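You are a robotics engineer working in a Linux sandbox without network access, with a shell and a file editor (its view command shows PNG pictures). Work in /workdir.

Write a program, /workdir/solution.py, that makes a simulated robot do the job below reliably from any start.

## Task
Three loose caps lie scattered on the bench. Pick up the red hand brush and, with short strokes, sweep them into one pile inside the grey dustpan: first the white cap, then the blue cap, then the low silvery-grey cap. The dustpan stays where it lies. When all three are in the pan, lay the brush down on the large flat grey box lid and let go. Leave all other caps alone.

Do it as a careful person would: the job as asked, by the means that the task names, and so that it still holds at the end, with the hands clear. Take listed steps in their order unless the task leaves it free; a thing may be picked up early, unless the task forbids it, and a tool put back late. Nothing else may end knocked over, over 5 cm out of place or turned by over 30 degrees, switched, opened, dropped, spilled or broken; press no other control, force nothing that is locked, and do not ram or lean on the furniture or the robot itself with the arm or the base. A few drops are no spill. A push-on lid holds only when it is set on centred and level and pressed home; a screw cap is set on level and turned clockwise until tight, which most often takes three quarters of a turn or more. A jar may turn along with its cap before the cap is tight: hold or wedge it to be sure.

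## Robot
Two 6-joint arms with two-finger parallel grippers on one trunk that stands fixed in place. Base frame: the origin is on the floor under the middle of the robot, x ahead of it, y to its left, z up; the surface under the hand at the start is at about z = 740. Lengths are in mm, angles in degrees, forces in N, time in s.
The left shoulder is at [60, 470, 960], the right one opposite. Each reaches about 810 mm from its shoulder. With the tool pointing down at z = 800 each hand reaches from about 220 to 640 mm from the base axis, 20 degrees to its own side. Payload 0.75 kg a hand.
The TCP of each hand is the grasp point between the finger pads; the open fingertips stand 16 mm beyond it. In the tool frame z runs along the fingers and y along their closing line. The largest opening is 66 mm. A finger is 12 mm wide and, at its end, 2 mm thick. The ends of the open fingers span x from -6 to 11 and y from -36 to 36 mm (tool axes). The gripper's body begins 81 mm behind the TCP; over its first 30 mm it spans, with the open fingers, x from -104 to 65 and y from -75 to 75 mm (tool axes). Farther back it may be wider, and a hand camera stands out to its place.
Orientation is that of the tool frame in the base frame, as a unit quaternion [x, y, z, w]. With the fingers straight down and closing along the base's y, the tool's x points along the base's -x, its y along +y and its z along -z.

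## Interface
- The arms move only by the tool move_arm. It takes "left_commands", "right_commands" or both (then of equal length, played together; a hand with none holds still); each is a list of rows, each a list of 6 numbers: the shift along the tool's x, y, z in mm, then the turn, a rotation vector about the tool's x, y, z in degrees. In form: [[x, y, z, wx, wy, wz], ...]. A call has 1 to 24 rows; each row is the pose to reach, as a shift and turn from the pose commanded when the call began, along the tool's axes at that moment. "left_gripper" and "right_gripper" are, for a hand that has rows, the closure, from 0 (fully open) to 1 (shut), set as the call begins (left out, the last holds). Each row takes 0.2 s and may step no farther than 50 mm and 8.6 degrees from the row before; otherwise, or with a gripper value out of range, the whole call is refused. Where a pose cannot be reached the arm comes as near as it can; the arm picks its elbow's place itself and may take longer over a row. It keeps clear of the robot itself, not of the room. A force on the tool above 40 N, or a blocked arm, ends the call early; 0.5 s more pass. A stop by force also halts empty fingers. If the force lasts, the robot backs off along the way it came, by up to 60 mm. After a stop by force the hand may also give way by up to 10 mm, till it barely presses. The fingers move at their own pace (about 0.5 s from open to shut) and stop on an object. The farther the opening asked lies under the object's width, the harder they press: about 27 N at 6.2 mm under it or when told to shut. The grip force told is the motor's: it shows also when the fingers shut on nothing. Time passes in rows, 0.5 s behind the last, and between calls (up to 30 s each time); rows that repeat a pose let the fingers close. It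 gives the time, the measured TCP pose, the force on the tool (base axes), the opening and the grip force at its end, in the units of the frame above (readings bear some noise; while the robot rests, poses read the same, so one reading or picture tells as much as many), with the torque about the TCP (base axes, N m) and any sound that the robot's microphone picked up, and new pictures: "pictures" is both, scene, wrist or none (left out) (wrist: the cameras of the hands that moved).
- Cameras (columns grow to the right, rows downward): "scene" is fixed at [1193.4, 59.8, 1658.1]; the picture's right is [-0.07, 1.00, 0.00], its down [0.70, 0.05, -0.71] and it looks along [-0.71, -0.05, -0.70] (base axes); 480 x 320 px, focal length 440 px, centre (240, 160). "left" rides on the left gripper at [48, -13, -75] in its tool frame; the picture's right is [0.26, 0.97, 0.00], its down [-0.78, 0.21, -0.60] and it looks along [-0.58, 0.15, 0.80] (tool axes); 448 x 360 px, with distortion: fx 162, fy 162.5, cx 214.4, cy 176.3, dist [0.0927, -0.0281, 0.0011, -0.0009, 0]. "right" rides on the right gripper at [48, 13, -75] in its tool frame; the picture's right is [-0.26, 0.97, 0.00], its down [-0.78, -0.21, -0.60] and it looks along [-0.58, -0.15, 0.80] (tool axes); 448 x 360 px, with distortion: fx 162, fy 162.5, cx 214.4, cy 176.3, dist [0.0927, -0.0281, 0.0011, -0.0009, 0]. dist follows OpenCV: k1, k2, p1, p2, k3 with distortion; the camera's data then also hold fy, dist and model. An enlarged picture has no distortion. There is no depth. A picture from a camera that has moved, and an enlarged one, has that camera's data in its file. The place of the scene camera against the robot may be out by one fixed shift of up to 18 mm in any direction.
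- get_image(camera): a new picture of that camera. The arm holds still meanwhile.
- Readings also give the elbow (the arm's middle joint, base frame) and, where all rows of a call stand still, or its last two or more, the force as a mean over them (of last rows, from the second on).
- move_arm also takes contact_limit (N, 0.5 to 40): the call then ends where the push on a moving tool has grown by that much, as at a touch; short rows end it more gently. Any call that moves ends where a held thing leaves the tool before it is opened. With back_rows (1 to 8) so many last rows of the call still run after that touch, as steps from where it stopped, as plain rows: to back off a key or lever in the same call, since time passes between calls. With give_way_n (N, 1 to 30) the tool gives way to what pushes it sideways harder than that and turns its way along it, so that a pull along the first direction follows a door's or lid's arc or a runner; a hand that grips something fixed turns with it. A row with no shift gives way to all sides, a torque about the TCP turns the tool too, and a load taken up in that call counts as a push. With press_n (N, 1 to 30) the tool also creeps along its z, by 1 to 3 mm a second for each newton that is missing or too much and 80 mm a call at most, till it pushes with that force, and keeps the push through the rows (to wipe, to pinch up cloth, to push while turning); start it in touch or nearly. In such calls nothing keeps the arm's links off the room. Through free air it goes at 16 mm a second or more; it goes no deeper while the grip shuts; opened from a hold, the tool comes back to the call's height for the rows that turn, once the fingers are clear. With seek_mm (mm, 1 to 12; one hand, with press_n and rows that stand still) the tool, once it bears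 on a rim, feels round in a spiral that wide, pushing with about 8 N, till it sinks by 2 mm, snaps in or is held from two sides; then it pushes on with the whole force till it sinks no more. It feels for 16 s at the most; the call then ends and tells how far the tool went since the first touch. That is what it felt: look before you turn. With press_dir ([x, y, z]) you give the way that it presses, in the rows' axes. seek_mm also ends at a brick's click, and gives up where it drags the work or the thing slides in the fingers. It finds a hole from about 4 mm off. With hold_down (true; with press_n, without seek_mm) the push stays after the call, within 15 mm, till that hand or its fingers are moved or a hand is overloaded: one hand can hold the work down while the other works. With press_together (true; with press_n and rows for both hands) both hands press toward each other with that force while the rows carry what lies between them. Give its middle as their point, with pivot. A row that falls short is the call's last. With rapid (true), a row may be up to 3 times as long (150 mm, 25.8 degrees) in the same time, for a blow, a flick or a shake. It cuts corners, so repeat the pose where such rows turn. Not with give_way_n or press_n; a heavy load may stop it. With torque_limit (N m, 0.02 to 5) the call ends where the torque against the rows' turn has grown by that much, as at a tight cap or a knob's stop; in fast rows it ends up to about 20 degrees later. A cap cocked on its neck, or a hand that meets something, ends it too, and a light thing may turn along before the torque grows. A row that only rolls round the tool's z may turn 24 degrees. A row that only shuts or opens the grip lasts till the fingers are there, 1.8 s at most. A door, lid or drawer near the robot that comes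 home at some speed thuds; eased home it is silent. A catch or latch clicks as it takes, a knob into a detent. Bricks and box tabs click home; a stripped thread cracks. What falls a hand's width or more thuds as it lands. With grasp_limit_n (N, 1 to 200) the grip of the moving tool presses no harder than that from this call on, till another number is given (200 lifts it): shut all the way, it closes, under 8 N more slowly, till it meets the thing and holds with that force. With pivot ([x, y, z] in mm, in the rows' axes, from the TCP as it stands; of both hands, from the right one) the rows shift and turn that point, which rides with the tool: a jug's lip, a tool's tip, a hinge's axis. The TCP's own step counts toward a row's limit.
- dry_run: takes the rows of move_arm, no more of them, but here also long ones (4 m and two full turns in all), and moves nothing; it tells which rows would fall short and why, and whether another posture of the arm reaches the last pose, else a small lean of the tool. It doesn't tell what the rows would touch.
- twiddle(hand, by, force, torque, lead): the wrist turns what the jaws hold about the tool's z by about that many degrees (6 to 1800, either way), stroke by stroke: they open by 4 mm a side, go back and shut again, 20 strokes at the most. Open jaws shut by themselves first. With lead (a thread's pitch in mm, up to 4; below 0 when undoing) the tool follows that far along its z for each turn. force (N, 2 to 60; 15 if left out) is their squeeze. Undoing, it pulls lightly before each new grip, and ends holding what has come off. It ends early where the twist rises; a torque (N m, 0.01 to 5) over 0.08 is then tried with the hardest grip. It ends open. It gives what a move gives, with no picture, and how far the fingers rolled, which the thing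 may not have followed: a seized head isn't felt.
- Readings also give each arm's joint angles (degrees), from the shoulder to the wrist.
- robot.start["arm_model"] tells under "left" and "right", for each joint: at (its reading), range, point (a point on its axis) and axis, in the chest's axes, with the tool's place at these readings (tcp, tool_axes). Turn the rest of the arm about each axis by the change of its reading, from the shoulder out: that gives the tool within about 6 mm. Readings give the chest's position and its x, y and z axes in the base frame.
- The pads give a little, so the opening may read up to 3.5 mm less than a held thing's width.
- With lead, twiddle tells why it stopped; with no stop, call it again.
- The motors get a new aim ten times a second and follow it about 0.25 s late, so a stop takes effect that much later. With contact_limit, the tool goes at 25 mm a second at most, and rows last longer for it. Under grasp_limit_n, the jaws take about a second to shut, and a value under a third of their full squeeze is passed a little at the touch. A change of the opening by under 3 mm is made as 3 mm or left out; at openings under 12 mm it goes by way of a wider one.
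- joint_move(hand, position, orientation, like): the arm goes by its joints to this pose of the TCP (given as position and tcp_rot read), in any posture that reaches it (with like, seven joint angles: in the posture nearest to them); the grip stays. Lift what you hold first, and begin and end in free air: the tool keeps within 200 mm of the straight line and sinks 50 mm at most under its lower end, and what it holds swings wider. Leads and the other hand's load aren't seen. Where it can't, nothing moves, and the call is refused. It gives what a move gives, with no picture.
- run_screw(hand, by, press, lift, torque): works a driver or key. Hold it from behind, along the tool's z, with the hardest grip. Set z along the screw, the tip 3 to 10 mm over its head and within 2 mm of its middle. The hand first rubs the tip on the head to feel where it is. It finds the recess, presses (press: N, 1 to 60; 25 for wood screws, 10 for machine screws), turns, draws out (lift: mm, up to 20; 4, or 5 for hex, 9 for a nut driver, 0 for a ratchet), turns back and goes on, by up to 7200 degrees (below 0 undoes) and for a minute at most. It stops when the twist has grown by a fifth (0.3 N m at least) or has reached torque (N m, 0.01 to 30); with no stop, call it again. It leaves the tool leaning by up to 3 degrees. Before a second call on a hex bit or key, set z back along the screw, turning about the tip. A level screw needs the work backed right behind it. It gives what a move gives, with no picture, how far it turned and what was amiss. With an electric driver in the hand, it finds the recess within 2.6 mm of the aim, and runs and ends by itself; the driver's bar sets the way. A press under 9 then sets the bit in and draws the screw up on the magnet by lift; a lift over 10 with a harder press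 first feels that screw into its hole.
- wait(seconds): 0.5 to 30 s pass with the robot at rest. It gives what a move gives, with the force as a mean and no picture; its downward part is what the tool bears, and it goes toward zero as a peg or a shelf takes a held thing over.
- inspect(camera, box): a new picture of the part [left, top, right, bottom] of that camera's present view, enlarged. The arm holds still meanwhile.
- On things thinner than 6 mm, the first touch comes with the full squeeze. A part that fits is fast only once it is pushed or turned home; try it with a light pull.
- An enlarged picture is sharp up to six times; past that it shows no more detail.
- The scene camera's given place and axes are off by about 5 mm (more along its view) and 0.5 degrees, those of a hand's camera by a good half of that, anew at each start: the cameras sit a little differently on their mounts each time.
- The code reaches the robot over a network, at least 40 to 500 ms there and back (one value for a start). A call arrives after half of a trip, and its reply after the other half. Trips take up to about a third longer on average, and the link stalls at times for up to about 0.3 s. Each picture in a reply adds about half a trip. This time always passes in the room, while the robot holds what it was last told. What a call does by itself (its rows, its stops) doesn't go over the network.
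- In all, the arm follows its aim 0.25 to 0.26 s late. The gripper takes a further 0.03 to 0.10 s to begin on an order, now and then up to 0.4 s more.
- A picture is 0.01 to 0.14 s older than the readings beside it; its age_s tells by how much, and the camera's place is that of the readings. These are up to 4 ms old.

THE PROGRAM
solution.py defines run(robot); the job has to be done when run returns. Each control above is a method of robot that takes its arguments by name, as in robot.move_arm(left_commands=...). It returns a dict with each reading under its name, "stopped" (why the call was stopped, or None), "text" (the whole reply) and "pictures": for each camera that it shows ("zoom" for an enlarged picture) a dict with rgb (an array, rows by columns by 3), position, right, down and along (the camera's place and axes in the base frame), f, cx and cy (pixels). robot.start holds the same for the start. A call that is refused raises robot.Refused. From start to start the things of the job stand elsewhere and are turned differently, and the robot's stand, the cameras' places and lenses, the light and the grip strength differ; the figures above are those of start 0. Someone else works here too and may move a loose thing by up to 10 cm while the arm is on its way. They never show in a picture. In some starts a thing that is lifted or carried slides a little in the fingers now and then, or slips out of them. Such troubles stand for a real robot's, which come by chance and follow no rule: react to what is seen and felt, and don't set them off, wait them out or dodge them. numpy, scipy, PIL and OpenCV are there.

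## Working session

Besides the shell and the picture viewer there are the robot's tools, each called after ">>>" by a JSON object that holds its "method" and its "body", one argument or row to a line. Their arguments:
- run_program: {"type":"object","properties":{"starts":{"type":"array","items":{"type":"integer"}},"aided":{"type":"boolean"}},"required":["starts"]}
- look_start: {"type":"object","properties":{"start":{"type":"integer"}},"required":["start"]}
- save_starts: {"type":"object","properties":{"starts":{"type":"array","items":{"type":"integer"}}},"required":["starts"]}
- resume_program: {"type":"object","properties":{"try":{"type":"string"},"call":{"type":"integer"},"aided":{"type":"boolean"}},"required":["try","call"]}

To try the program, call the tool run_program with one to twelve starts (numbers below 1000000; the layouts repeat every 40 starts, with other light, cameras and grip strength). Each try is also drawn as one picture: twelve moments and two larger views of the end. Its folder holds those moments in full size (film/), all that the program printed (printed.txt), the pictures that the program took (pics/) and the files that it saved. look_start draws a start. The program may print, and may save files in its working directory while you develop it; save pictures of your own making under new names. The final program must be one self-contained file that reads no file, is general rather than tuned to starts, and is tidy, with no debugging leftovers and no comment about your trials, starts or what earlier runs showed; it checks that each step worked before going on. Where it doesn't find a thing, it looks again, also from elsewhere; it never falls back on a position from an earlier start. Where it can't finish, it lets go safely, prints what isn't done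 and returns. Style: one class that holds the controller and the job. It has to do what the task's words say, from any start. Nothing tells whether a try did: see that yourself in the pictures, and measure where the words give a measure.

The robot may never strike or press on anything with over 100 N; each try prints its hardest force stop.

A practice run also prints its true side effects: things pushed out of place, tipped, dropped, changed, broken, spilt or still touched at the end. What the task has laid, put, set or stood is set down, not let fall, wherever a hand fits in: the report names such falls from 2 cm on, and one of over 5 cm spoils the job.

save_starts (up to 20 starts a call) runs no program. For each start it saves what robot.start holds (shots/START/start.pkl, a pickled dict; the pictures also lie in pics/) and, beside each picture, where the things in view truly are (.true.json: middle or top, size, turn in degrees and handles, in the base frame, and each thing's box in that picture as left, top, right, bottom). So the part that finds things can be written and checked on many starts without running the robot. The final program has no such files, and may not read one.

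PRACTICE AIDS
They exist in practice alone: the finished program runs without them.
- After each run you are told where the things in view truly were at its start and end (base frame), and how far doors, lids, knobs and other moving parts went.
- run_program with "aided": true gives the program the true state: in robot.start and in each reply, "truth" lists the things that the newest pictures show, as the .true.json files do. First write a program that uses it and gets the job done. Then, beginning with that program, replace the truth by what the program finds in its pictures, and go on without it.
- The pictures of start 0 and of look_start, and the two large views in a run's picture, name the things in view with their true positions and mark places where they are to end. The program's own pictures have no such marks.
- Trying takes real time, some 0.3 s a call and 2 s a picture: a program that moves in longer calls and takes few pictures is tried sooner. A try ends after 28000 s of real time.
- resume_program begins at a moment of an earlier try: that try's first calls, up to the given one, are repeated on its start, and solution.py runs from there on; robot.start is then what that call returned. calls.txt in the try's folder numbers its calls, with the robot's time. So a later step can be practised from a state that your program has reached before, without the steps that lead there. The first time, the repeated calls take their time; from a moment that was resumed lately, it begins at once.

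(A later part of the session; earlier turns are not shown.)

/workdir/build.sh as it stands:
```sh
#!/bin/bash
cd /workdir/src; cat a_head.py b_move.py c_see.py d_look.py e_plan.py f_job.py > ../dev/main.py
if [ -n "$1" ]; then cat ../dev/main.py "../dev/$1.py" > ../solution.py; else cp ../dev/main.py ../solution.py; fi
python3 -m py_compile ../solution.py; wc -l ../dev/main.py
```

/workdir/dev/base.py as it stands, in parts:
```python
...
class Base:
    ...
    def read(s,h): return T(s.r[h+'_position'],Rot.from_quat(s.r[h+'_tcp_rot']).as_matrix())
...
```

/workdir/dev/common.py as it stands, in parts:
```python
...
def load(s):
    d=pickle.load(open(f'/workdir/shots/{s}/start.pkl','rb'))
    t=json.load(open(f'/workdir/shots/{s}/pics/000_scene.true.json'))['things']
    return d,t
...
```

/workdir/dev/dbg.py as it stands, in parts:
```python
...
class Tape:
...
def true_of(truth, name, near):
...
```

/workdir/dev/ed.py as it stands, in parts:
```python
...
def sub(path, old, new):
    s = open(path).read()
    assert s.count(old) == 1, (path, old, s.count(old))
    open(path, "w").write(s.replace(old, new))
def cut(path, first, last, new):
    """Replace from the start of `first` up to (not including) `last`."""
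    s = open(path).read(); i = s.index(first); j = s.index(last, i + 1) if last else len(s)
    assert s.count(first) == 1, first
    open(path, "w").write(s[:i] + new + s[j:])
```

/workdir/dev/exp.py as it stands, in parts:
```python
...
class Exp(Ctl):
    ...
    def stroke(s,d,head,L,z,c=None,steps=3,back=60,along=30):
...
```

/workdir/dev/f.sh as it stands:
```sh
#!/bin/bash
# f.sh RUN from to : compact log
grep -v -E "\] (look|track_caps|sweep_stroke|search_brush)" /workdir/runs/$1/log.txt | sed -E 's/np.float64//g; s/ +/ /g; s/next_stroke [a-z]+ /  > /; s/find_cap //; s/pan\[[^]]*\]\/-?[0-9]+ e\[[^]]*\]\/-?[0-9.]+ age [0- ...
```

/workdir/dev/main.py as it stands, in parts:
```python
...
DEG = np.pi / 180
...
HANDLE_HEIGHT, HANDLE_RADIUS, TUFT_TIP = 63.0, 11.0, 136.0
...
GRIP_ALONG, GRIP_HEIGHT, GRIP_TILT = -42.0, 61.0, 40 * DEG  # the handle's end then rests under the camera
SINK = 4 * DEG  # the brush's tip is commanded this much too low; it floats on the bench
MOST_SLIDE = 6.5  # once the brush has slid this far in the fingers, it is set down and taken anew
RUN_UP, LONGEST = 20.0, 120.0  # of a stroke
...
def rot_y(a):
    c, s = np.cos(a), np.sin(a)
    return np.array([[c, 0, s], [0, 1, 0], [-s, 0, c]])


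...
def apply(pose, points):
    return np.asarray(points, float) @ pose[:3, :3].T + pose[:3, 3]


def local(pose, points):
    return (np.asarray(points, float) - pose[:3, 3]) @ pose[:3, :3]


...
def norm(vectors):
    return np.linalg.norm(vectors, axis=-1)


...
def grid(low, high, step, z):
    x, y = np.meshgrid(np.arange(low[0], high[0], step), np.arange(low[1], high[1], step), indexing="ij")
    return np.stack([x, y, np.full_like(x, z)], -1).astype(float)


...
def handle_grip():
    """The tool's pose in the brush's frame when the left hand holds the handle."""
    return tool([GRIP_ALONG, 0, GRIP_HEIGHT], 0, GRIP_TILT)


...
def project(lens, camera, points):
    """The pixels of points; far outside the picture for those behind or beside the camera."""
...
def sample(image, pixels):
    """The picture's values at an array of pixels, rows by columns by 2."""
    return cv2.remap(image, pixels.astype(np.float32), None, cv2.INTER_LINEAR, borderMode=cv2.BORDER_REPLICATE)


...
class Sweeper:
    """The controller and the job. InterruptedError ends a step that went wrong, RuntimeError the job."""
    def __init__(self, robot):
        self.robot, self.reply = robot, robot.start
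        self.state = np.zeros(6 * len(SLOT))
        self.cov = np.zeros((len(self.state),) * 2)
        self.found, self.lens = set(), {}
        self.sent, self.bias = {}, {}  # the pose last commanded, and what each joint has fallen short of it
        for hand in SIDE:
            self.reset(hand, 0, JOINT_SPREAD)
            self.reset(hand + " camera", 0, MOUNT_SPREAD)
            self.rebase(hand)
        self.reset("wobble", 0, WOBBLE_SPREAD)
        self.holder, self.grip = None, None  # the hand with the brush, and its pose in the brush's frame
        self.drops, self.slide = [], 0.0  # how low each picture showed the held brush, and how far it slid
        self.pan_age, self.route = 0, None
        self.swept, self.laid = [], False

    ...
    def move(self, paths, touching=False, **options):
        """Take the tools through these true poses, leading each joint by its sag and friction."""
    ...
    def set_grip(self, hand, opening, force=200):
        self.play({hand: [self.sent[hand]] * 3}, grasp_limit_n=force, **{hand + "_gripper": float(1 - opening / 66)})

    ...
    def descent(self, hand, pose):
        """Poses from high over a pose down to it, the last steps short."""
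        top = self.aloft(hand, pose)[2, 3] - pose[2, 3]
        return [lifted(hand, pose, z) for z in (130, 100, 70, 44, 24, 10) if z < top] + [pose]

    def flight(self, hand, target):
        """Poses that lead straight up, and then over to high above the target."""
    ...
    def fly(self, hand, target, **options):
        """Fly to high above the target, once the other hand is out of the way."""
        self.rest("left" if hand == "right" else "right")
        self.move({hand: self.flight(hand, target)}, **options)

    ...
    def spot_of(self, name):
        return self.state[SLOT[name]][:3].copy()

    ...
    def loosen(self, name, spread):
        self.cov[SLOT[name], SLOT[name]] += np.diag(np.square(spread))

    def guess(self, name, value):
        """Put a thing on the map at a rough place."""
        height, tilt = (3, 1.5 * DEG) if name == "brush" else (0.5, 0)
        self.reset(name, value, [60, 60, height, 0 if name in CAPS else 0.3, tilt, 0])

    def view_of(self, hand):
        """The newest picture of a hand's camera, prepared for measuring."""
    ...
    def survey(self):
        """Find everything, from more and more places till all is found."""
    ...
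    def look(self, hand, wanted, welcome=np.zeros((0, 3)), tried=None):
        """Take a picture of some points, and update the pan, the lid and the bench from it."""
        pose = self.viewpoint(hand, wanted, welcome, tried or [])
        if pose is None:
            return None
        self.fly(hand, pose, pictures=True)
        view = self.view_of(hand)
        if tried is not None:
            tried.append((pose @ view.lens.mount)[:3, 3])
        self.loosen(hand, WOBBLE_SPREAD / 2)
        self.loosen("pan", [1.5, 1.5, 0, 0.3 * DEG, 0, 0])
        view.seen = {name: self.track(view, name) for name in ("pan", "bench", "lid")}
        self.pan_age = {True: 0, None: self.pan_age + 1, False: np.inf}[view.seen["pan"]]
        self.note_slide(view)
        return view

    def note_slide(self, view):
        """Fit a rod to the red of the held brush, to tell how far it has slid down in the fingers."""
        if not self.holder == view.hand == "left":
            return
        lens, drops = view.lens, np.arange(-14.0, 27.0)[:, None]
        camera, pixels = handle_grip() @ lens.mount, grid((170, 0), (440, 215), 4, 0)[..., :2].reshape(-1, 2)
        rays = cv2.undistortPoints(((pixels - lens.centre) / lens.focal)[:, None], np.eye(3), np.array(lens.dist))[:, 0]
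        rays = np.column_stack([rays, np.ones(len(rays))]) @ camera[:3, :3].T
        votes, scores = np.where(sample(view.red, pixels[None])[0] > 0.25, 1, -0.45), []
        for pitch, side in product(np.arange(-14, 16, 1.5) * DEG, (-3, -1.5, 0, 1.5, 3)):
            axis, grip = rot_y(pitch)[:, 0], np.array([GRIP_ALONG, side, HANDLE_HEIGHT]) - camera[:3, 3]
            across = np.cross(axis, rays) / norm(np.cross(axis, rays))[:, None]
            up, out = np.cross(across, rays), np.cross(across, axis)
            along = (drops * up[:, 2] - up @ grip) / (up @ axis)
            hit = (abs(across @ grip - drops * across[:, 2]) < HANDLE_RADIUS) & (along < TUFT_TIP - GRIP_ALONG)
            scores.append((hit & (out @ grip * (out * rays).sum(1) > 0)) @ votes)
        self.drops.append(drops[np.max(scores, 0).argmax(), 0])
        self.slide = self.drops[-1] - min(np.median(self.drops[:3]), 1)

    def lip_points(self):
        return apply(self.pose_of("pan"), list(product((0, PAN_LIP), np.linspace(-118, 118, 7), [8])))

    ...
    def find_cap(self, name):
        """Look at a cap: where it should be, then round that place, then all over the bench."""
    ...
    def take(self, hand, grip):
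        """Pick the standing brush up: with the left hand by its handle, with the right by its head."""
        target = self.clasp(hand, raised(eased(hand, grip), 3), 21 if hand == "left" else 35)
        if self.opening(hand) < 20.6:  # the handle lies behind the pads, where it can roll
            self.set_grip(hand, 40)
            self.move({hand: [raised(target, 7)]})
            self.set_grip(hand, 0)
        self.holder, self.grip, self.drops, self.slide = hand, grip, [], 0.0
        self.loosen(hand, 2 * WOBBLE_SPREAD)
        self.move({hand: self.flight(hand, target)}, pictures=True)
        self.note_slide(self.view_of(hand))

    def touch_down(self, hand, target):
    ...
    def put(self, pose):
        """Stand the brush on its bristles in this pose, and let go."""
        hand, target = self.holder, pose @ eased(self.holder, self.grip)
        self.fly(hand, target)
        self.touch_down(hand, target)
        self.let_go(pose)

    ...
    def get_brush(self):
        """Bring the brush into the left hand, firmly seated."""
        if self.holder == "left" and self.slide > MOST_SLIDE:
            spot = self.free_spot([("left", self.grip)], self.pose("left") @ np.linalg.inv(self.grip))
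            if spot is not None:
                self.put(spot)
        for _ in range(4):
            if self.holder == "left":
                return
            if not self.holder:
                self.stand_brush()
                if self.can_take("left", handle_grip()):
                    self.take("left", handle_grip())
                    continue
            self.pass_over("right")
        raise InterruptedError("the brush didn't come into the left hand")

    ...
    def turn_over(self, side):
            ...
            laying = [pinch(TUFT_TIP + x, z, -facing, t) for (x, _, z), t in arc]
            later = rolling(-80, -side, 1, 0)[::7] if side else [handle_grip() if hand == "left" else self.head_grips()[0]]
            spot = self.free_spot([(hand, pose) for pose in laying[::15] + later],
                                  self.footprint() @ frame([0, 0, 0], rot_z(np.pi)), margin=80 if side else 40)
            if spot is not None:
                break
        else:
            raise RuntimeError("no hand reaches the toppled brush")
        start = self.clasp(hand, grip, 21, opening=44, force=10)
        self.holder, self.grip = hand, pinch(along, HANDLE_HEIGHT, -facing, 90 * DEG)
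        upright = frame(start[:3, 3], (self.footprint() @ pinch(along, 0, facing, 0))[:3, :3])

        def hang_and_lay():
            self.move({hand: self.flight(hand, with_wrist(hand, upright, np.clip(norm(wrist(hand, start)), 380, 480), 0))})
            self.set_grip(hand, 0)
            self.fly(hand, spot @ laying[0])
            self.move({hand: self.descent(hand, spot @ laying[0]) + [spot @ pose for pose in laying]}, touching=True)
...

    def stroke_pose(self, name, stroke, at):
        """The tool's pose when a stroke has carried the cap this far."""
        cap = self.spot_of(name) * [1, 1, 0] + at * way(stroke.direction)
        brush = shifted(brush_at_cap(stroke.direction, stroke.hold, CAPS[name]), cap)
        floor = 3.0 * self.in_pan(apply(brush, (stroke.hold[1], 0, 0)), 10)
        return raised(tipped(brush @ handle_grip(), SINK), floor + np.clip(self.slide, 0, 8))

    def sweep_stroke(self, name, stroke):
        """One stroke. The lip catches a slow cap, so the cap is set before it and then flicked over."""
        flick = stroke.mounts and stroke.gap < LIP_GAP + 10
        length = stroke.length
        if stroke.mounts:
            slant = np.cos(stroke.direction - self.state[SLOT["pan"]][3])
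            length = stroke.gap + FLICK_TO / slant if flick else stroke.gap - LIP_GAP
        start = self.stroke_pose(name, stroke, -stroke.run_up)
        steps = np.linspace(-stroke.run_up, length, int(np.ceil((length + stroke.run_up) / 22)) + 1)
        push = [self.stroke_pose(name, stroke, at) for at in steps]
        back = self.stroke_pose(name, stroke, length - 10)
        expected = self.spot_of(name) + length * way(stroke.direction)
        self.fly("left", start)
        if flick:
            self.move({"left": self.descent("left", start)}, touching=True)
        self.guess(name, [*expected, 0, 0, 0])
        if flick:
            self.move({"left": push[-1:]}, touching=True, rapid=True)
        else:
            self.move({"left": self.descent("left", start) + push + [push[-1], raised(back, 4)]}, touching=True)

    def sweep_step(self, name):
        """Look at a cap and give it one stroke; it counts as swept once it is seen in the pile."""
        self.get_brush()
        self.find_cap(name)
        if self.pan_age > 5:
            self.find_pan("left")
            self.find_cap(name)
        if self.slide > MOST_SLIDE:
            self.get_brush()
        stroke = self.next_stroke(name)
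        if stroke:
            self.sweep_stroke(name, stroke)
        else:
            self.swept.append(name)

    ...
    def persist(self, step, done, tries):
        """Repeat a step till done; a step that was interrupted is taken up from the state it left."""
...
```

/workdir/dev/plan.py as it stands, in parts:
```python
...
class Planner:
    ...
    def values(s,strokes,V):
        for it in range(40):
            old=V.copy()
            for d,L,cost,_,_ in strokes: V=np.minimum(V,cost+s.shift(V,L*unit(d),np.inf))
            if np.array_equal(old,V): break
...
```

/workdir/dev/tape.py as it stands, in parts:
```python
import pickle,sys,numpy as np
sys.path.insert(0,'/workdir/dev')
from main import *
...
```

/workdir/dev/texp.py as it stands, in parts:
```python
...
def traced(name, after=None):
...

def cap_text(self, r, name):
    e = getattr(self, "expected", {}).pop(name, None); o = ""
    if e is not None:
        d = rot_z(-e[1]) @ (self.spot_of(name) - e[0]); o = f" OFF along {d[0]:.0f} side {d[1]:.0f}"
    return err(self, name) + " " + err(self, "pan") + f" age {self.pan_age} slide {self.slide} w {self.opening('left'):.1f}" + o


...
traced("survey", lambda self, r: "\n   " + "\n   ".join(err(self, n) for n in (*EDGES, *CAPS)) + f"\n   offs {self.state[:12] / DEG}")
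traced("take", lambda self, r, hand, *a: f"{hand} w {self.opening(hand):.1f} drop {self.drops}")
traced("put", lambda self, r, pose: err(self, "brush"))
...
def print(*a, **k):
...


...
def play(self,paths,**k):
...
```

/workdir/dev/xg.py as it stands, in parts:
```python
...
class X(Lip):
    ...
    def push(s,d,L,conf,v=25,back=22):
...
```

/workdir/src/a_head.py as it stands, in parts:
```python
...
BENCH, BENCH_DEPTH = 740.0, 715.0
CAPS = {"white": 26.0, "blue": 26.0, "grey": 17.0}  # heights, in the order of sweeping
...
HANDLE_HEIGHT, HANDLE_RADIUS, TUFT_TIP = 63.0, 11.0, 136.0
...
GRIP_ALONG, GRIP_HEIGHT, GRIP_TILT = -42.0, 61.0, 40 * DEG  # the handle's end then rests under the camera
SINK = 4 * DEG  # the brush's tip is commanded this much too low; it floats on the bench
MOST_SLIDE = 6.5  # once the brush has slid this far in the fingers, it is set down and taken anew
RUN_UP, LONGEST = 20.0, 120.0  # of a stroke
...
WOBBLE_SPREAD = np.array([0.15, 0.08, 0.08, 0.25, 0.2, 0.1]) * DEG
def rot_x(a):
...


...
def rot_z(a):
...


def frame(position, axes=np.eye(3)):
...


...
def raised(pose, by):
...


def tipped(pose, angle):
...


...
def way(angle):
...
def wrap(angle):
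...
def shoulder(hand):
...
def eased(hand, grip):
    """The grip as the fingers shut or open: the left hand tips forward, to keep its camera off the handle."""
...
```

```bash
cd /workdir && python3 dev/inhand.py 051_start217 left 150 204 | sed -E 's/brush \[[^]]*\] //; s/ +/ /g' | cut -c1-120; dev/f.sh 051_start217 9 200 | sed -n 60,100p
```

```text
150 442s pitch roll [-0. 0.1] | in hand ypr [-0.3 -6.1 -0.7] grip at [-46.2 -10.4 119.8] w 65.6 
151 446s pitch roll [-0. 0.1] | in hand ypr [ 0.6 -3.8 -0.2] grip at [-205.8 -43. 227.8] w 65.6 pic
152 448s pitch roll [-0. 0.1] | in hand ypr [ 0.9 -7.1 0. ] grip at [-47.6 -10.2 120.6] w 65.6 
153 450s pitch roll [-0. 0.1] | in hand ypr [ 0.6 -7. 0.2] grip at [-43.5 -8.5 59.2] w 65.6 
154 451s pitch roll [-0. -0.2] | in hand ypr [ 0.6 -7. 0.1] grip at [-43.9 -7. 57.9] w 21.8 
155 454s pitch roll [2. 0.3] | in hand ypr [ 0.3 -5.5 0.8] grip at [-43.4 -7.4 58.1] w 21.6 pic
156 460s pitch roll [10.3 0.6] | in hand ypr [-0.6 3.1 1. ] grip at [-38.4 -3.7 62.6] w 21.6 
157 463s pitch roll [1.6 1.2] | in hand ypr [-0.9 -5.6 1.5] grip at [-36.4 -2.8 61.7] w 21.6 
158 466s pitch roll [2. 0.5] | in hand ypr [-0.6 1.8 1.1] grip at [-42. -6.5 62.1] w 22.0 pic
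159 471s pitch roll [ 32.9 -16.9] | in hand ypr [-0.4 4.9 -0.2] grip at [-39.6 4.6 68. ] w 21.6 
160 475s pitch roll [ 23. -16.3] | in hand ypr [-0.5 -5.5 -1.1] grip at [-37.2 4.1 68.2] w 21.6 
161 479s pitch roll [-5.2 -0.5] | in hand ypr [-0.4 -5.7 -0.4] grip at [-39.5 -6.9 64.1] w 21.6 pic
162 483s pitch roll [ 5.2 -27.7] | in hand ypr [-0.5 -0.5 0.4] grip at [-36.3 -0.1 65.4] w 21.6 
163 486s pitch roll [ 2.3 -27.9] | in hand ypr [-0.2 -4.3 0.2] grip at [-35.5 -0.4 69.3] w 21.6 
164 490s pitch roll [ 9.5 -2.1] | in hand ypr [ 0.5 -4.6 -1.4] grip at [-40.1 -7.7 70.3] w 21.6 pic
165 492s pitch roll [3.1 0. ] | in hand ypr [ 0. -4.4 -0.1] grip at [-43.3 -8.3 69.7] w 21.6 
166 494s pitch roll [2.5 1.1] | in hand ypr [-0.1 -4.5 1.3] grip at [-43.4 -7.1 69.6] w 21.6 
167 495s pitch roll [ 2.7 -1.3] | in hand ypr [-0.2 -4.4 -1.2] grip at [-43.2 -7.9 69.1] w 21.6 
168 496s pitch roll [2. 0.3] | in hand ypr [-0. -4.5 0.2] grip at [-43.3 -7.6 69.5] w 21.6 
169 497s pitch roll [2.2 2. ] | in hand ypr [-0.1 -4.3 0.9] grip at [-43.5 -7.2 69.7] w 21.6 
170 498s pitch roll [2.1 0.6] | in hand ypr [ 0. -4.4 -0.4] grip at [-43.5 -7.6 69.1] w 21.6 
171 500s pitch roll [0. 0.1] | in hand ypr [ 3.7 -6.3 -1.3] grip at [-44.2 -6.1 74.9] w 29.7 
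172 501s pitch roll [0. 0.1] | in hand ypr [ 3.5 -6.2 -1.4] grip at [-44.2 -6.1 75. ] w 65.6 
173 503s pitch roll [0. 0.1] | in hand ypr [ 3.3 -5.8 -1.8] grip at [-43.2 -6.6 122.9] w 65.6 
174 507s pitch roll [0. 0.1] | in hand ypr [ 3.4 -3.6 -0.3] grip at [-206.6 -34. 231.5] w 65.6 pic
175 509s pitch roll [0. 0.1] | in hand ypr [ 0.7 -6.8 0.1] grip at [-43.2 -7.6 119.3] w 65.6 
176 511s pitch roll [0. 0.1] | in hand ypr [ 0.2 -7.2 -0. ] grip at [-43.8 -6.2 61.1] w 65.6 
177 512s pitch roll [-0. -0.] | in hand ypr [-0.4 -7.1 0.1] grip at [-44. -7.7 60.1] w 21.6 
178 516s pitch roll [0.2 0.1] | in hand ypr [-0.5 -7.3 0.5] grip at [-43.8 -7.9 61.1] w 21.6 pic
179 522s pitch roll [26.1 0.2] | in hand ypr [-0.5 4.2 1. ] grip at [-38.2 -0.6 66.6] w 21.8 
180 524s pitch roll [32.9 0.4] | in hand ypr [-0.7 4.3 0.9] grip at [-39.3 3.8 66.9] w 21.6 
181 527s pitch roll [22.6 -2. ] | in hand ypr [-0.2 -6.2 -2. ] grip at [-36.7 2.8 66.7] w 21.6 
182 531s pitch roll [-5.4 2.6] | in hand ypr [-0.7 -5.9 2.8] grip at [-39.1 -4.4 63.7] w 21.6 pic
183 537s pitch roll [ 20.2 -30.2] | in hand ypr [-0.3 -5.8 -0.4] grip at [-37. 3.2 67.8] w 21.6 
184 540s pitch roll [ 20.2 -30.4] | in hand ypr [-0.4 -5.7 -0.4] grip at [-36.5 3.5 68.2] w 21.6 
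185 544s pitch roll [7.6 1.4] | in hand ypr [-0.8 -6.2 1.9] grip at [-38.5 -4.8 65. ] w 21.6 pic
186 550s pitch roll [16.1 14.7] | in hand ypr [-0.5 -6.6 -0.8] grip at [-50.2 -1.1 62. ] w 21.6 
187 554s pitch roll [20.4 30.4] | in hand ypr [-0.3 -5.9 0. ] grip at [-42.3 5.2 61.3] w 21.6 
188 558s pitch roll [20.1 30.4] | in hand ypr [-0.1 -6.1 0. ] grip at [-41.8 4.9 61.9] w 21.6 
189 561s pitch roll [ 8.6 -1.1] | in hand ypr [-0.4 -5.9 -1.5] grip at [-48.8 5.5 64.1] w 21.6 pic
190 568s pitch roll [33.9 0.6] | in hand ypr [0.1 8.1 0.6] grip at [-46.2 -8. 71.8] w 21.6 
191 570s pitch roll [37.6 0.2] | in hand ypr [-0.1 8.3 0.6] grip at [-42.5 -3.1 74.5] w 21.6 
192 572s pitch roll [37.1 0.8] | in hand ypr [-0.2 8.2 0.9] grip at [-42.3 -3.7 74.7] w 21.6 
193 573s pitch roll [37.4 -6.4] | in hand ypr [-11.5 8.6 1.6] grip at [-42.3 -1.7 75.9] w 25.5 
194 578s pitch roll [19.1 -2.5] | in hand ypr [-3. 18.6 -2.2] grip at [-54.5 -7.1 69.1] w 22.0 pic
195 583s pitch roll [47.1 -4.1] | in hand ypr [-2.9 18.9 -1.8] grip at [-44.4 -3.8 76.5] w 22.0 
196 585s pitch roll [47.9 -4. ] | in hand ypr [-3.1 19. -1.8] grip at [-44.7 -3.8 76.4] w 22.0 
197 586s pitch roll [57. -8.] | in hand ypr [-5.3 27.6 -3.1] grip at [-46.8 -3.5 75.5] w 22.7 
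198 591s pitch roll [27.7 -5.9] | in hand ypr [-5.1 27.4 -5.6] grip at [-56.2 -8.2 67.4] w 22.2 pic
199 596s pitch roll [57. -7.4] | in hand ypr [-5. 28.3 -3.2] grip at [-47.6 -3.7 76.6] w 22.2 
200 598s pitch roll [57.4 -7.6] | in hand ypr [-4.9 28.3 -4.3] grip at [-47.3 -5. 75.4] w 22.2 
201 599s pitch roll [59.4 -8.7] | in hand ypr [-5. 30.3 -4.4] grip at [-47.7 -4.2 75.5] w 22.4 
202 604s pitch roll [30.5 -5.2] | in hand ypr [-5.6 30.4 -4.5] grip at [-56.4 -7.9 67. ] w 22.2 pic
203 608s pitch roll [60.2 -9.2] | in hand ypr [-4.7 31.2 -5.8] grip at [-48. -4.6 76. ] w 22.2 
[155]   > at [89.6 -226.4] dir 146 turn -142 L 15 hold [-1 25 3 0] price 29.0
[158] white[244 263] e[-5 1] slide 0.5 w 22 OFF along 2 side 1
[158]   > at [76.1 -237.8] dir 79 turn 150 L 70 hold [-1 120 25 14] price 27.5
[161] white[250 337] e[-4 0] slide 1 w 21.6 OFF along 4 side 9
[161]   > at [6.9 -208.4] dir -56 turn 15 L 30 hold [1 116 3 -28] price 24.4
[164] white[254 317] e[-11 -4] slide 7 w 21.6 OFF along -11 side -8
[173] put brush[660 380]/-75/r0/z0 e[-12 1]/-3.0
[174] check_brush left True brush[664 382]/-72/r0/z0 e[-8 3]/0.3
[178] take left w 21.6 drop [(-1.0)]
[178]   > at [27.7 -209.7] dir 86 turn 158 L 40 hold [-1 120 25 0] price 25.0
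[182] white[265 358] e[-3 0] slide 1 w 21.6 OFF along 1 side -7
[182]   > at [-8 -186.7] dir 94 turn 165 L 40 hold [-1 120 25 28] price 19.7
[185] white[258 391] e[-13 0] slide 0 w 21.6 OFF along -7 side 5
[185]   > at [-40.3 -182.6] dir 19 turn 90 L 105 hold [-1 120 25 -28] price 15.5
[189] white[356 420] e[-7 -1] slide -2 w 21.6 OFF along -4 side -3
[189]   > at [-37.3 -81.1] dir -49 turn 23 L 120 hold [1 120 25 0] MOUNT gap 9 price 7.5
[194] white[356 414] e[-9 -5] slide 2 w 22 OFF along -21 side -4
[194]   > at [-31.9 -82.3] dir -49 turn 22 L 120 hold [1 120 25 0] MOUNT gap 3 price 8.3
[198] white[357 414] e[-8 -5] slide -13 w 22.2 OFF along -20 side 1
[198]   > at [-32.3 -82 ] dir -49 turn 23 L 120 hold [1 120 25 0] MOUNT gap 4 price 8.0
[202] white[356 412] e[-9 -7] slide -15 w 22.2 OFF along -20 side -2
[202]   > at [-31 -82.8] dir -49 turn 23 L 120 hold [1 120 25 0] MOUNT gap 2 price 8.3
[206] white[356 413] e[-9 -6] slide -15 w 22.2 OFF along -20 side 1
[206]   > at [-32.5 -82.2] dir -49 turn 23 L 120 hold [1 120 25 0] MOUNT gap 4 price 7.7
[210] white[356 413] e[-9 -6] slide -15 w 21.6 OFF along -21 side -0
[210]   > at [-32.6 -82.2] dir -49 turn 23 L 120 hold [1 120 25 0] MOUNT gap 4 price 7.7
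[214] white[356 413] e[-9 -6] slide -15 w 21.6 OFF along -21 side 0
[214]   > at [-32.3 -81.6] dir -49 turn 22 L 120 hold [1 120 25 0] MOUNT gap 4 price 7.7
[218] white[356 413] e[-9 -6] slide -15 w 21.6 OFF along -21 side -0
[218]   > at [-32.5 -81.7] dir -49 turn 22 L 120 hold [1 120 25 0] MOUNT gap 4 price 7.7
[222] white[356 413] e[-9 -6] slide -15 w 21.6 OFF along -21 side -0
[222]   > at [-32.5 -81.7] dir -49 turn 22 L 120 hold [1 120 25 0] MOUNT gap 4 price 7.7
[226] white[355 413] e[-10 -6] slide -15 w 21.6 OFF along -21 side -0
[226]   > at [-32.5 -82.1] dir -41 turn 30 L 110 hold [1 120 25 0] MOUNT gap 4 price 7.9
[230] white[355 412] e[-10 -7] slide 21 w 21.6 OFF along -22 side -1
[243] put brush[680 380]/-45/r0/z0 e[352 73]/-37.0
[244] check_brush left False brush[680 380]/-45/r0/z0 e[352 73]/-37.0
[244] take raised the brush isn't where it was
[267] survey raised not found: brush
[267] find_brush raised not found: brush
```

```bash
cd /workdir && cat dev/ed.py && cat > /tmp/e1.py <<'E'
import sys; sys.path.insert(0,'/workdir/dev')
from ed import *
s=open(D).read(); i=s.index("    def note_slide"); j=s.index("    def lip_points")
s=s[:i]+'''    def note_seat(self, view):
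        """Measure how the brush sits in the left hand, by where its head ends and how wide its handle shows."""
        if not self.holder == view.hand == "left":
            return
        lens, camera, middle = view.lens, handle_grip() @ view.lens.mount, np.array([GRIP_ALONG, 0, HANDLE_HEIGHT])
        slopes = np.arange(24, -40, -0.25) * DEG
        ends = middle + [[rot_y(slope) @ [HEAD_ARM, side, -0.5] for slope in slopes] for side in range(-12, 13, 4)]
        cast = np.median((view.colour - view.grey[..., None])[(view.free > 0) & (view.red < 0.1)], 0)
        red, green, blue = np.moveaxis(sample(view.colour, project(lens, camera, ends)) - cast, -1, 0)
        pink = np.median(red - green - 0.2 * np.maximum(0, green - blue), 0)
        slope = slopes[np.clip(pink - 0.12, -0.1, 0.03).cumsum().argmax()]
        pixels = grid((170, 1), (440, 170), 3, 0)[..., :2].reshape(-1, 2)
        rays = cv2.undistortPoints(((pixels - lens.centre) / lens.focal)[:, None], np.eye(3), np.array(lens.dist))[:, 0]
        rays = np.column_stack([rays, np.ones(len(rays))]) @ camera[:3, :3].T
        votes = np.where(sample(view.red, pixels[None])[0] > 0.25, 1, -0.6)

        def agreement(seat):
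            axis, offset = rot_y(slope - seat[0] / HEAD_ARM)[:, 0], middle + [0, seat[1], -seat[0]] - camera[:3, 3]
            across = np.cross(axis, rays)
            return ((abs(across @ offset) < RR * norm(across)) & (np.cross(across, axis) @ offset > 0)) @ votes

        self.seats.append((slope, max(product(range(-10, 27), (-3, -1.5, 0, 1.5, 3)), key=agreement)[0]))

'''+s[j:]
s=s.replace("note_slide","note_seat"); open(D,'w').write(s)
sub(A,"MOST_SLIDE = ","HEAD_ARM = 142 - GRIP_ALONG  # from the fingers to the end of the head\nRR = 12\nMOST_SLIDE = ")
E
python3 /tmp/e1.py; ./build.sh dbg; cd dev; cat > seat7.py <<'E'
from tape import *
import main
D=pickle.load(open("seat.pkl","rb")); s=Sweeper(Record(start=D[0]["reply"]))
D=[d for d in D[::2] if not(d["run"]=="051_start217" and d["i"]>190 or d["run"]=="051_start218" and d["i"]>230)]; runs=np.array([d["run"] for d in D])
for main.RR in (11,12,13):
    s.seats=[]; T=[]
    for d in D:
        s.reply=d["reply"]; s.holder="left"; s.note_seat(s.view_of("left"))
        e=apply(handle_grip(),local(d["grip"],(142,0,63)))-[GRIP_ALONG,0,63]; g=local(d["grip"],[(-142,0,63),(142,0,63)]); g=apply(handle_grip(),g)
        T.append((np.arctan2(-e[2],e[0]),63-np.interp(GRIP_ALONG,g[:,0],g[:,2])))
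    e=(np.array(s.seats)-T)/[DEG,1]; m={r:np.median(e[runs==r],0) for r in set(runs)}; d=e-np.array([m[r] for r in runs]); M=np.array(list(m.values()))
    print(main.RR,"bias",M.mean(0),"sd",M.std(0),"outl",np.mean(abs(d)>[1.5,2.5],0)*100,np.mean(abs(d)>[3,5],0)*100)
E
OMP_NUM_THREADS=1 python3 seat7.py
```

```text
A, B, C, D, E, F = ("/workdir/src/%s.py" % n for n in "a_head b_move c_see d_look e_plan f_job".split())
def sub(path, old, new):
    s = open(path).read()
    assert s.count(old) == 1, (path, old, s.count(old))
    open(path, "w").write(s.replace(old, new))
def cut(path, first, last, new):
    """Replace from the start of `first` up to (not including) `last`."""
    s = open(path).read(); i = s.index(first); j = s.index(last, i + 1) if last else len(s)
    assert s.count(first) == 1, first
    open(path, "w").write(s[:i] + new + s[j:])
1598 ../dev/main.py
11 bias [ 0.  -3.8] sd [0.6 1.9] outl [6.6 6.1] [2.5 1. ]
12 bias [ 0.  -2.2] sd [0.6 2.3] outl [ 6.6 11.4] [2.5 1.5]
13 bias [ 0.  -0.8] sd [0.6 3. ] outl [6.6 9.6] [2.5 2.8]
```

```bash
cd /workdir && cat > /tmp/e2.py <<'E'
import sys; sys.path.insert(0,'/workdir/dev')
from ed import *
sub(A,"RR = 12\n","")
sub(D,"< RR * norm","< HANDLE_RADIUS * norm")
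sub(D,"""        self.seats.append((slope, max(product(range(-10, 27), (-3, -1.5, 0, 1.5, 3)), key=agreement)[0]))
""","""        slide, _ = max(product(range(-12, 27), (-3, -1.5, 0, 1.5, 3)), key=agreement)
        self.seats.append((slope, slide + 3.5))  # the handle's corners make it look that much nearer

    def seat(self):
        \"\"\"The pitch of the brush in the left hand and how far it has slid down; in doubt, its tip is taken as low.\"\"\"
        slope, slide = np.maximum(np.median(self.seats[-3:], 0), self.seats[-1])
        return slope - slide / HEAD_ARM, slide
""")
sub(B,"self.drops, self.slide = [], 0.0  # how low each picture showed the held brush, and how far it slid","self.seats = []  # how each picture showed the brush in the left hand") if "self.drops, self.slide = [], 0.0  #" in open(B).read() else sub(A,"self.drops, self.slide = [], 0.0  # how low each picture showed the held brush, and how far it slid","self.seats = []  # how each picture showed the brush in the left hand")
sub(F,"""        self.holder, self.grip, self.drops, self.slide = hand, grip, [], 0.0
        self.loosen(hand, 2 * WOBBLE_SPREAD)
        self.move({hand: self.flight(hand, target)}, pictures=True)
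        self.note_seat(self.view_of(hand))
""".replace("note_seat","note_slide"),"""        self.holder, self.grip, self.seats = hand, grip, [(0, 0)]
        self.loosen(hand, 2 * WOBBLE_SPREAD)
        self.move({hand: self.flight(hand, target)})
        if hand == "left":
            self.settle()

    def settle(self):
        \"\"\"Ease the left hand's grip for a moment, so that the head sinks till the butt rests under the camera.\"\"\"
        self.set_grip("left", 0, SOFT_GRIP)
        self.play({"left": [self.sent["left"]] * 2}, pictures=True, grasp_limit_n=200, left_gripper=1.0)
        self.seats = []
        self.note_seat(self.view_of("left"))
""")
sub(F,"""        hand, target = self.holder, pose @ eased(self.holder, self.grip)
""","""        hand, target = self.holder, pose @ eased(self.holder, self.grip)
        if hand == "left":
            target = tipped(target, max(0, -self.seat()[0] - 6 * DEG))
""")
sub(F,"""        if self.holder == "left" and self.slide > MOST_SLIDE:
""","""        if self.holder == "left" and self.seat()[0] < -4 * DEG:
            self.settle()
        if self.holder == "left" and self.seat()[1] > MOST_SLIDE:
""")
sub(F,"""        return raised(tipped(brush @ handle_grip(), SINK), floor + np.clip(self.slide, 0, 8))
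""","""        pitch, slide = seat
        return raised(tipped(brush @ handle_grip(), -pitch), HOVER + floor + slide)
""")
sub(F,"def stroke_pose(self, name, stroke, at):","def stroke_pose(self, name, stroke, at, seat=(0, 0)):")
cut(F,"        start = self.stroke_pose(name, stroke, -stroke.run_up)","        if flick:\n            self.move({\"left\": self.descent","""        self.fly("left", self.stroke_pose(name, stroke, -stroke.run_up, self.seat()), pictures=True)
        self.note_seat(self.view_of("left"))
        steps = np.linspace(-stroke.run_up, length, int(np.ceil((length + stroke.run_up) / 22)) + 1)
        *push, back = [self.stroke_pose(name, stroke, at, self.seat()) for at in (*steps, length - 10)]
        start, expected = push[0], self.spot_of(name) + length * way(stroke.direction)
""")
sub(F,"""        if self.slide > MOST_SLIDE:
            self.get_brush()
""","""        self.get_brush()
""")
sub(A,"SINK = 4 * DEG  # the brush's tip is commanded this much too low; it floats on the bench\nHEAD_ARM","HOVER = 2.0  # of the bristles over the bench\nSOFT_GRIP = 10.0  # N: in such a grip the brush swings by its weight\nHEAD_ARM")
sub(A,"MOST_SLIDE = 6.5","MOST_SLIDE = 9.0")
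sub(F,"opening=44, force=10)","opening=44, force=SOFT_GRIP)")
p='/workdir/dev/dbg.py'
sub(p,"""slide {self.slide} w""","""seat {seat_text(self)} w""")
sub(p,""" drop {self.drops}")""",""" seat {seat_text(self)}")
traced("settle", lambda self, r: seat_text(self))""")
sub(p,"def cap_text(","""def seat_text(self):
    return f"{self.seat()[0] / DEG:.0f}/{self.seat()[1]:.0f}" if self.seats else ""


def cap_text(""")
E
python3 /tmp/e2.py; grep -n "slide\|SINK\|drops" src/*.py; cat dev/texp.py
```

```text
src/d_look.py:161:        slide, _ = max(product(range(-12, 27), (-3, -1.5, 0, 1.5, 3)), key=agreement)
src/d_look.py:162:        self.seats.append((slope, slide + 3.5))  # the handle's corners make it look that much nearer
src/d_look.py:166:        slope, slide = np.maximum(np.median(self.seats[-3:], 0), self.seats[-1])
src/d_look.py:167:        return slope - slide / HEAD_ARM, slide
src/f_job.py:259:        pitch, slide = seat
src/f_job.py:260:        return raised(tipped(brush @ handle_grip(), -pitch), HOVER + floor + slide)


# ---- debugging footer
import pickle, time, traceback
np.set_printoptions(precision=1, suppress=True, linewidth=220)
LOG = open("log.txt", "w")


def log(*a):
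    print(*a, file=LOG, flush=True)


class Tape:
    def __init__(s, robot):
        s.robot, s.start, s.Refused, s.n, s.pics = robot, robot.start, robot.Refused, 0, 0
        s.file = open("tape.pkl", "wb"); pickle.dump(("start", {}, dict(robot.start)), s.file)
        s.truth = []
        s.note(robot.start)

    def note(s, r):
        if r.get("truth"): s.truth = r["truth"]

    def __getattr__(s, name):
        def call(**k):
            r = getattr(s.robot, name)(**k); s.n += 1
            pickle.dump((name, k, dict(r, state=s.me.state.copy(), holder=s.me.holder)), s.file); s.file.flush(); s.note(r)
            if r.get("stopped"): log("   STOPPED", s.n, r["stopped"][:50])
            return r
        return call


def true_of(truth, name, near):
    kinds = {"white": "ribbed cap", "blue": "ribbed cap", "grey": "short-shot cap", "pan": "dustpan", "lid": "packing box lid", "brush": "hand brush"}
    c = [t for t in truth if t["name"] == kinds.get(name)]
    if not c: return None
    t = min(c, key=lambda t: norm(np.array(t.get("centre", t.get("top")))[:2] - near[:2]))
    p, a = np.array(t.get("centre", t.get("top")), float), t.get("yaw", 0) * DEG
    if name == "pan": p, a = p + 171.5 * way(a), a + np.pi
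    return p, a


def err(self, name):
    v = self.state[SLOT[name]]; t = true_of(self.robot.truth, name, v)
    o = f"{name}{v[:2].round().astype(int)}"
    if name not in CAPS: o += f"/{wrap(v[3]) / DEG:.0f}"
    if name == "brush": o += f"/r{v[5] / DEG:.0f}/z{v[2] - BENCH:.0f}"
    if t is not None:
        o += f" e{(v[:2] - t[0][:2]).round().astype(int)}"
        if name not in CAPS: o += f"/{wrap((v[3] - t[1]) * (2 if name == 'lid' else 1)) / DEG / (2 if name == 'lid' else 1):.1f}"
    return o


def traced(name, after=None):
    inner = getattr(Sweeper, name)

    def outer(self, *a, **k):
        try:
            r = inner(self, *a, **k)
        except Exception as e:
            log(f"[{self.robot.n} {self.reply['time_s']:.0f}s] {name} raised {str(e)[:40]}"); raise
        log(f"[{self.robot.n} {self.reply['time_s']:.0f}s] {name}", after(self, r, *a, **k) if after else "")
        return r
    setattr(Sweeper, name, outer)


def stroke_text(self, st, name):
    at = local(self.pose_of("pan"), self.spot_of(name))[:2]
    if st is None: return f"{name} at {at} stays"
    return (f"{name} at {at} dir {wrap(st.direction) / DEG:.0f} turn {wrap(st.direction - self.state[SLOT['pan']][3]) / DEG:.0f} L {st.length} hold {(st.hold / [1, 1, DEG, DEG]).round()}"
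            f" {'MOUNT gap %.0f' % st.gap if st.mounts else ''} price {st.price:.1f}")


def cap_text(self, r, name):
    e = getattr(self, "expected", {}).pop(name, None); o = ""
    if e is not None:
        d = rot_z(-e[1]) @ (self.spot_of(name) - e[0]); o = f" OFF along {d[0]:.0f} side {d[1]:.0f}"
    return err(self, name) + " " + err(self, "pan") + f" age {self.pan_age} slide {self.slide} w {self.opening('left'):.1f}" + o


def swept_text(self, r, name, st):
    self.expected = {name: (self.spot_of(name), st.direction)}
    return ""


traced("survey", lambda self, r: "\n   " + "\n   ".join(err(self, n) for n in (*EDGES, *CAPS)) + f"\n   offs {self.state[:12] / DEG}")
traced("take", lambda self, r, hand, *a: f"{hand} w {self.opening(hand):.1f} drop {self.drops}")
traced("put", lambda self, r, pose: err(self, "brush"))
traced("check_brush", lambda self, r, hand: f"{hand} {r} " + err(self, "brush"))
traced("search_brush", lambda self, r, *a: self.dbg)
traced("find_brush", lambda self, r: err(self, "brush"))
traced("find_pan", lambda self, r, hand: err(self, "pan"))
traced("find_lid", lambda self, r: err(self, "lid"))
traced("find_cap", cap_text)
traced("next_stroke", stroke_text)
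traced("sweep_stroke", swept_text)
traced("look", lambda self, r, hand, *a, **k: f"{hand} {r.seen if r else None}")
traced("track_caps", lambda self, r, *a: r)


_print = print
def print(*a, **k):
    _print(*([str(x)[:70] for x in a] if "file" not in k and a[0] == "trying again:" else a), **k)


def run(robot):
    t = time.time(); s = Sweeper(Tape(robot)); s.robot.me = s
    try:
        s.work()
    except Exception:
        log(traceback.format_exc()); print("CRASH", traceback.format_exc().splitlines()[-3:])
    print(f"calls {s.robot.n} swept {len(s.swept)} laid {s.laid} wall {time.time() - t:.0f}")

from scipy.optimize import least_squares
def true_brush(truth):
    b=[t for t in truth if t["name"]=="hand brush"][0]; d=np.array(b["handles"][0])-b["centre"]; ext=b["foot_top_z"][1]-b["foot_top_z"][0]
    def res(v):
        R=rot_z(v[0])@rot_y(v[1])@rot_x(v[2])
        return [*(R@[-85,0,24]-d),(np.arccos(R[2,2])/DEG-b["tilt"]),wrap(v[0]-b["yaw"]*DEG)/DEG,abs(R[2])@[284,36,78]-ext]
    v=min((least_squares(res,[b["yaw"]*DEG,0.05,r0]) for r0 in (-0.3,0.3,1.5,-1.5,3.1)),key=lambda o:o.cost).x
    R=rot_z(v[0])@rot_y(v[1])@rot_x(v[2]); return frame(b["centre"]-R@[0,0,39],R),v
def btext(s):
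    t,v=true_brush(s.robot.truth); return "b%s y%.0f p%.0f r%.0f"%((t[:3,3]-[0,0,740]).round().astype(int),*(wrap(v)/DEG))
_play=Sweeper.play
def play(self,paths,**k):
    try: _play(self,paths,**k)
    finally:
        h=list(paths)[0]
        if getattr(self,"loud",0): log("   ",self.robot.n,h,(self.pose(h)[:3,3]-[0,0,740]).round(),"F",self.reply[h+"_wrist_force"],btext(self),"w",self.opening(h),(self.reply["stopped"] or "")[:12])
Sweeper.play=play
def run(robot):
    s=Sweeper(Tape(robot)); s.robot.me=s; rng=np.random.default_rng(int(robot.start["left_position"][0]))
    try:
        s.survey(); s.loud=1
        for name in ("turn_over","roll_over"):
            def wrapped(self,*a,_f=getattr(Sweeper,name),name=name):
                log(name); print(name,btext(self),end=" -> "); r=_f(self,*a); print(btext(self) if r is not False else 'no'); return r
            setattr(Sweeper,name,wrapped)
        for k in range(4):
            s.persist(s.get_brush,lambda:s.holder=="left",3)
            near=frame([rng.uniform(330,520),rng.uniform(0,400),740],rot_z(rng.uniform(-2,1.6)))
            spot=s.free_spot([("left",handle_grip())],near,70); sign=rng.choice([-1,1])
            g=raised(spot@frame([0,0,0],rot_x(sign*25*DEG))@eased("left",handle_grip()),8)
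            s.fly("left",g); s.move({"left":s.descent("left",g)}); s.let_go(spot); s.found.discard("brush")
            s.persist(s.stand_brush,lambda:s.known("brush"),3)
    except Exception:
        print(traceback.format_exc().splitlines()[-3:])
```

```bash
cd /workdir && cat > dev/dragx.py <<'E'

from scipy.optimize import least_squares
def true_brush(truth):
    b=[t for t in truth if t["name"]=="hand brush"][0]; d=np.array(b["handles"][0])-b["centre"]; ext=b["foot_top_z"][1]-b["foot_top_z"][0]
    def res(v):
        R=rot_z(v[0])@rot_y(v[1])@rot_x(v[2])
        return [*(R@[-85,0,24]-d),(np.arccos(R[2,2])/DEG-b["tilt"]),wrap(v[0]-b["yaw"]*DEG)/DEG,abs(R[2])@[284,36,78]-ext]
    v=min((least_squares(res,[b["yaw"]*DEG,0.05,r0]) for r0 in (-0.3,0.3)),key=lambda o:o.cost).x
    R=rot_z(v[0])@rot_y(v[1])@rot_x(v[2]); return frame(b["centre"]-R@[0,0,39],R),v
def run(robot):
    s=Sweeper(Tape(robot)); s.robot.me=s
    try:
        s.survey(); s.persist(s.get_brush,lambda:s.holder=="left",3)
        for name in ("blue","grey"):
          for pitch,off,press in ((8,12,4),(20,8,4),(14,8,10)):
            for rel in (180,0,90,-90):
                s.find_cap(name); s.get_brush(); cap=s.spot_of(name); H=CAPS[name]
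                true0=true_of(s.robot.truth,name,cap)[0]
                w=cap-shoulder("left"); heading=np.arctan2(w[1],w[0]); d=heading+rel*DEG
                z=max(3,H-(29+off)*np.tan(pitch*DEG)-press)
                def pose(at):
                    b=frame(cap*[1,1,0]+off*way(heading)+at*way(d)+[0,0,BENCH+z],rot_z(heading)@rot_y(pitch*DEG))@frame([-TUFT_TIP,0,0])
                    p,sl=s.seat(); return raised(tipped(b@handle_grip(),-p),sl)
                s.fly("left",pose(0),pictures=True); s.note_seat(s.view_of("left"))
                s.move({"left":s.descent("left",pose(0))},touching=True)
                tb,v=true_brush(s.robot.truth); tip=rot_z(-heading)@(apply(tb,(136,0,0))-true0*[1,1,0]-[0,0,BENCH])
                s.move({"left":[pose(a) for a in (15,30,45,45)]},touching=True)
                t1=true_of(s.robot.truth,name,cap+45*way(d))[0]
                s.guess(name,[*(cap+45*way(d)),0,0,0])
                s.move({"left":s.flight("left",s.pose("left"))})
                t=[t for t in s.robot.truth if "cap" in t["name"] and norm(np.array(t["centre"][:2])-t1[:2])<40]
                t2=true_of(s.robot.truth,name,t1)[0]
                print(name,pitch,rel,"z",round(z),"tip",tip.round(),"p%.0f"%(v[1]/DEG),"moved",(rot_z(-d)@(t1-true0)).round(),"lift",(rot_z(-d)@(t2-t1))[:2].round(),t and t[0].get("tilt"),seat_text(s))
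    except Exception:
        print(traceback.format_exc().splitlines()[-3:])
E
cat dev/dbg.py dev/dragx.py > dev/dx.py; ./build.sh dx
```

```text
1615 ../dev/main.py
```

>>> {"method": "run_program", "body": {
  "starts": [0],
  "aided": true
}}

```text
start 0: the program ran to its end; ended at 214 s after 98 calls; force stops 0; side effects: hand brush is still touched; picture: runs/052_start0/film.png
truly, at the start (base frame, mm): hand brush middle [349.0, -351.0, 779.0], turned -46.0 degrees; ribbed cap middle [607.0, -54.0, 753.0], turned -121.0 degrees; dustpan middle [494.0, 318.0, 772.0], turned -87.0 degrees; ribbed cap middle [436.0, -46.0, 753.0], turned 19.0 degrees; short-shot cap middle [331.0, 56.0, 748.0], turned 116.0 degrees; packing box lid middle [620.0, -324.0, 749.0], turned 85.0 degrees; left bench drawer middle [383.0, 100.0, 616.0], slid to 0.0 (shut 0.0, open 360.0)
truly, at the end (base frame, mm): hand brush middle [231.0, 210.0, 803.0], turned -57.0 degrees; ribbed cap middle [607.0, -54.0, 753.0], turned -121.0 degrees; dustpan middle [494.0, 318.0, 772.0], turned -87.0 degrees; ribbed cap middle [414.0, -19.0, 753.0], turned -13.0 degrees; short-shot cap middle [327.0, 61.0, 753.0], turned 116.0 degrees; packing box lid middle [620.0, -324.0, 749.0], turned 85.0 degrees; left bench drawer middle [383.0, 100.0, 616.0], slid to 0.0 (shut 0.0, open 360.0); marker pen middle [540.0, -700.0, 749.0], turned -70.0 degrees
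truly, parts that move: left bench drawer slides from 0 (shut) to 360 (open) mm: 0 at the start, 0 to 0 on the way, 0 at the end; right bench drawer slides from 0 (shut) to 360 (open) mm: 0 at the start, 0 to 0 on the way, 0 at the end
blue 8 180 z 16 tip [14. -7. 21.] p7 moved [37.  1. 17.] lift [-9. -1.] 0 -2/-2
blue 8 0 z 16 tip [12. -1. 20.] p8 moved [36.  1.  0.] lift [0. 0.] 0 -2/-2
blue 8 90 z 16 tip [13. -6. 21.] p7 moved [30.  2.  9.] lift [-1. -3.] 0 -2/-2
blue 8 -90 z 16 tip [13. -5. 21.] p7 moved [33.  1. 16.] lift [10. -8.] 0 -2/-2
blue 20 180 z 9 tip [11. -1. 10.] p20 moved [48. -1.  5.] lift [ 9. -0.] 0 -2/-2
blue 20 0 z 9 tip [ 8.  1. 11.] p20 moved [35.  1.  0.] lift [0. 0.] 0 -2/-0
blue 20 90 z 9 tip [ 9.  2. 12.] p20 moved [38.  5.  0.] lift [1. 0.] 0 -2/-0
blue 20 -90 z 9 tip [ 8. -2. 11.] p20 moved [39. -1.  6.] lift [ 4. -6.] 0 -2/-2
blue 14 180 z 7 tip [15. -6. 14.] p13 moved [33. -1. 15.] lift [8. 2.] 0 -2/-2
blue 14 0 z 7 tip [13.  0. 15.] p12 moved [35.  5.  0.] lift [-2.  0.] 0 -2/-0
blue 14 90 z 7 tip [16. -1. 16.] p12 moved [29.  1.  4.] lift [10.  9.] 0 -2/-0
blue 14 -90 z 7 tip [13. -5. 16.] p12 moved [30.  4. 12.] lift [2. 5.] 0 -2/-0
['  File "solution.py", line 521, in play', '    raise InterruptedError(stopped or "a pose was out of reach")', 'InterruptedError: a pose was out of reach']
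```

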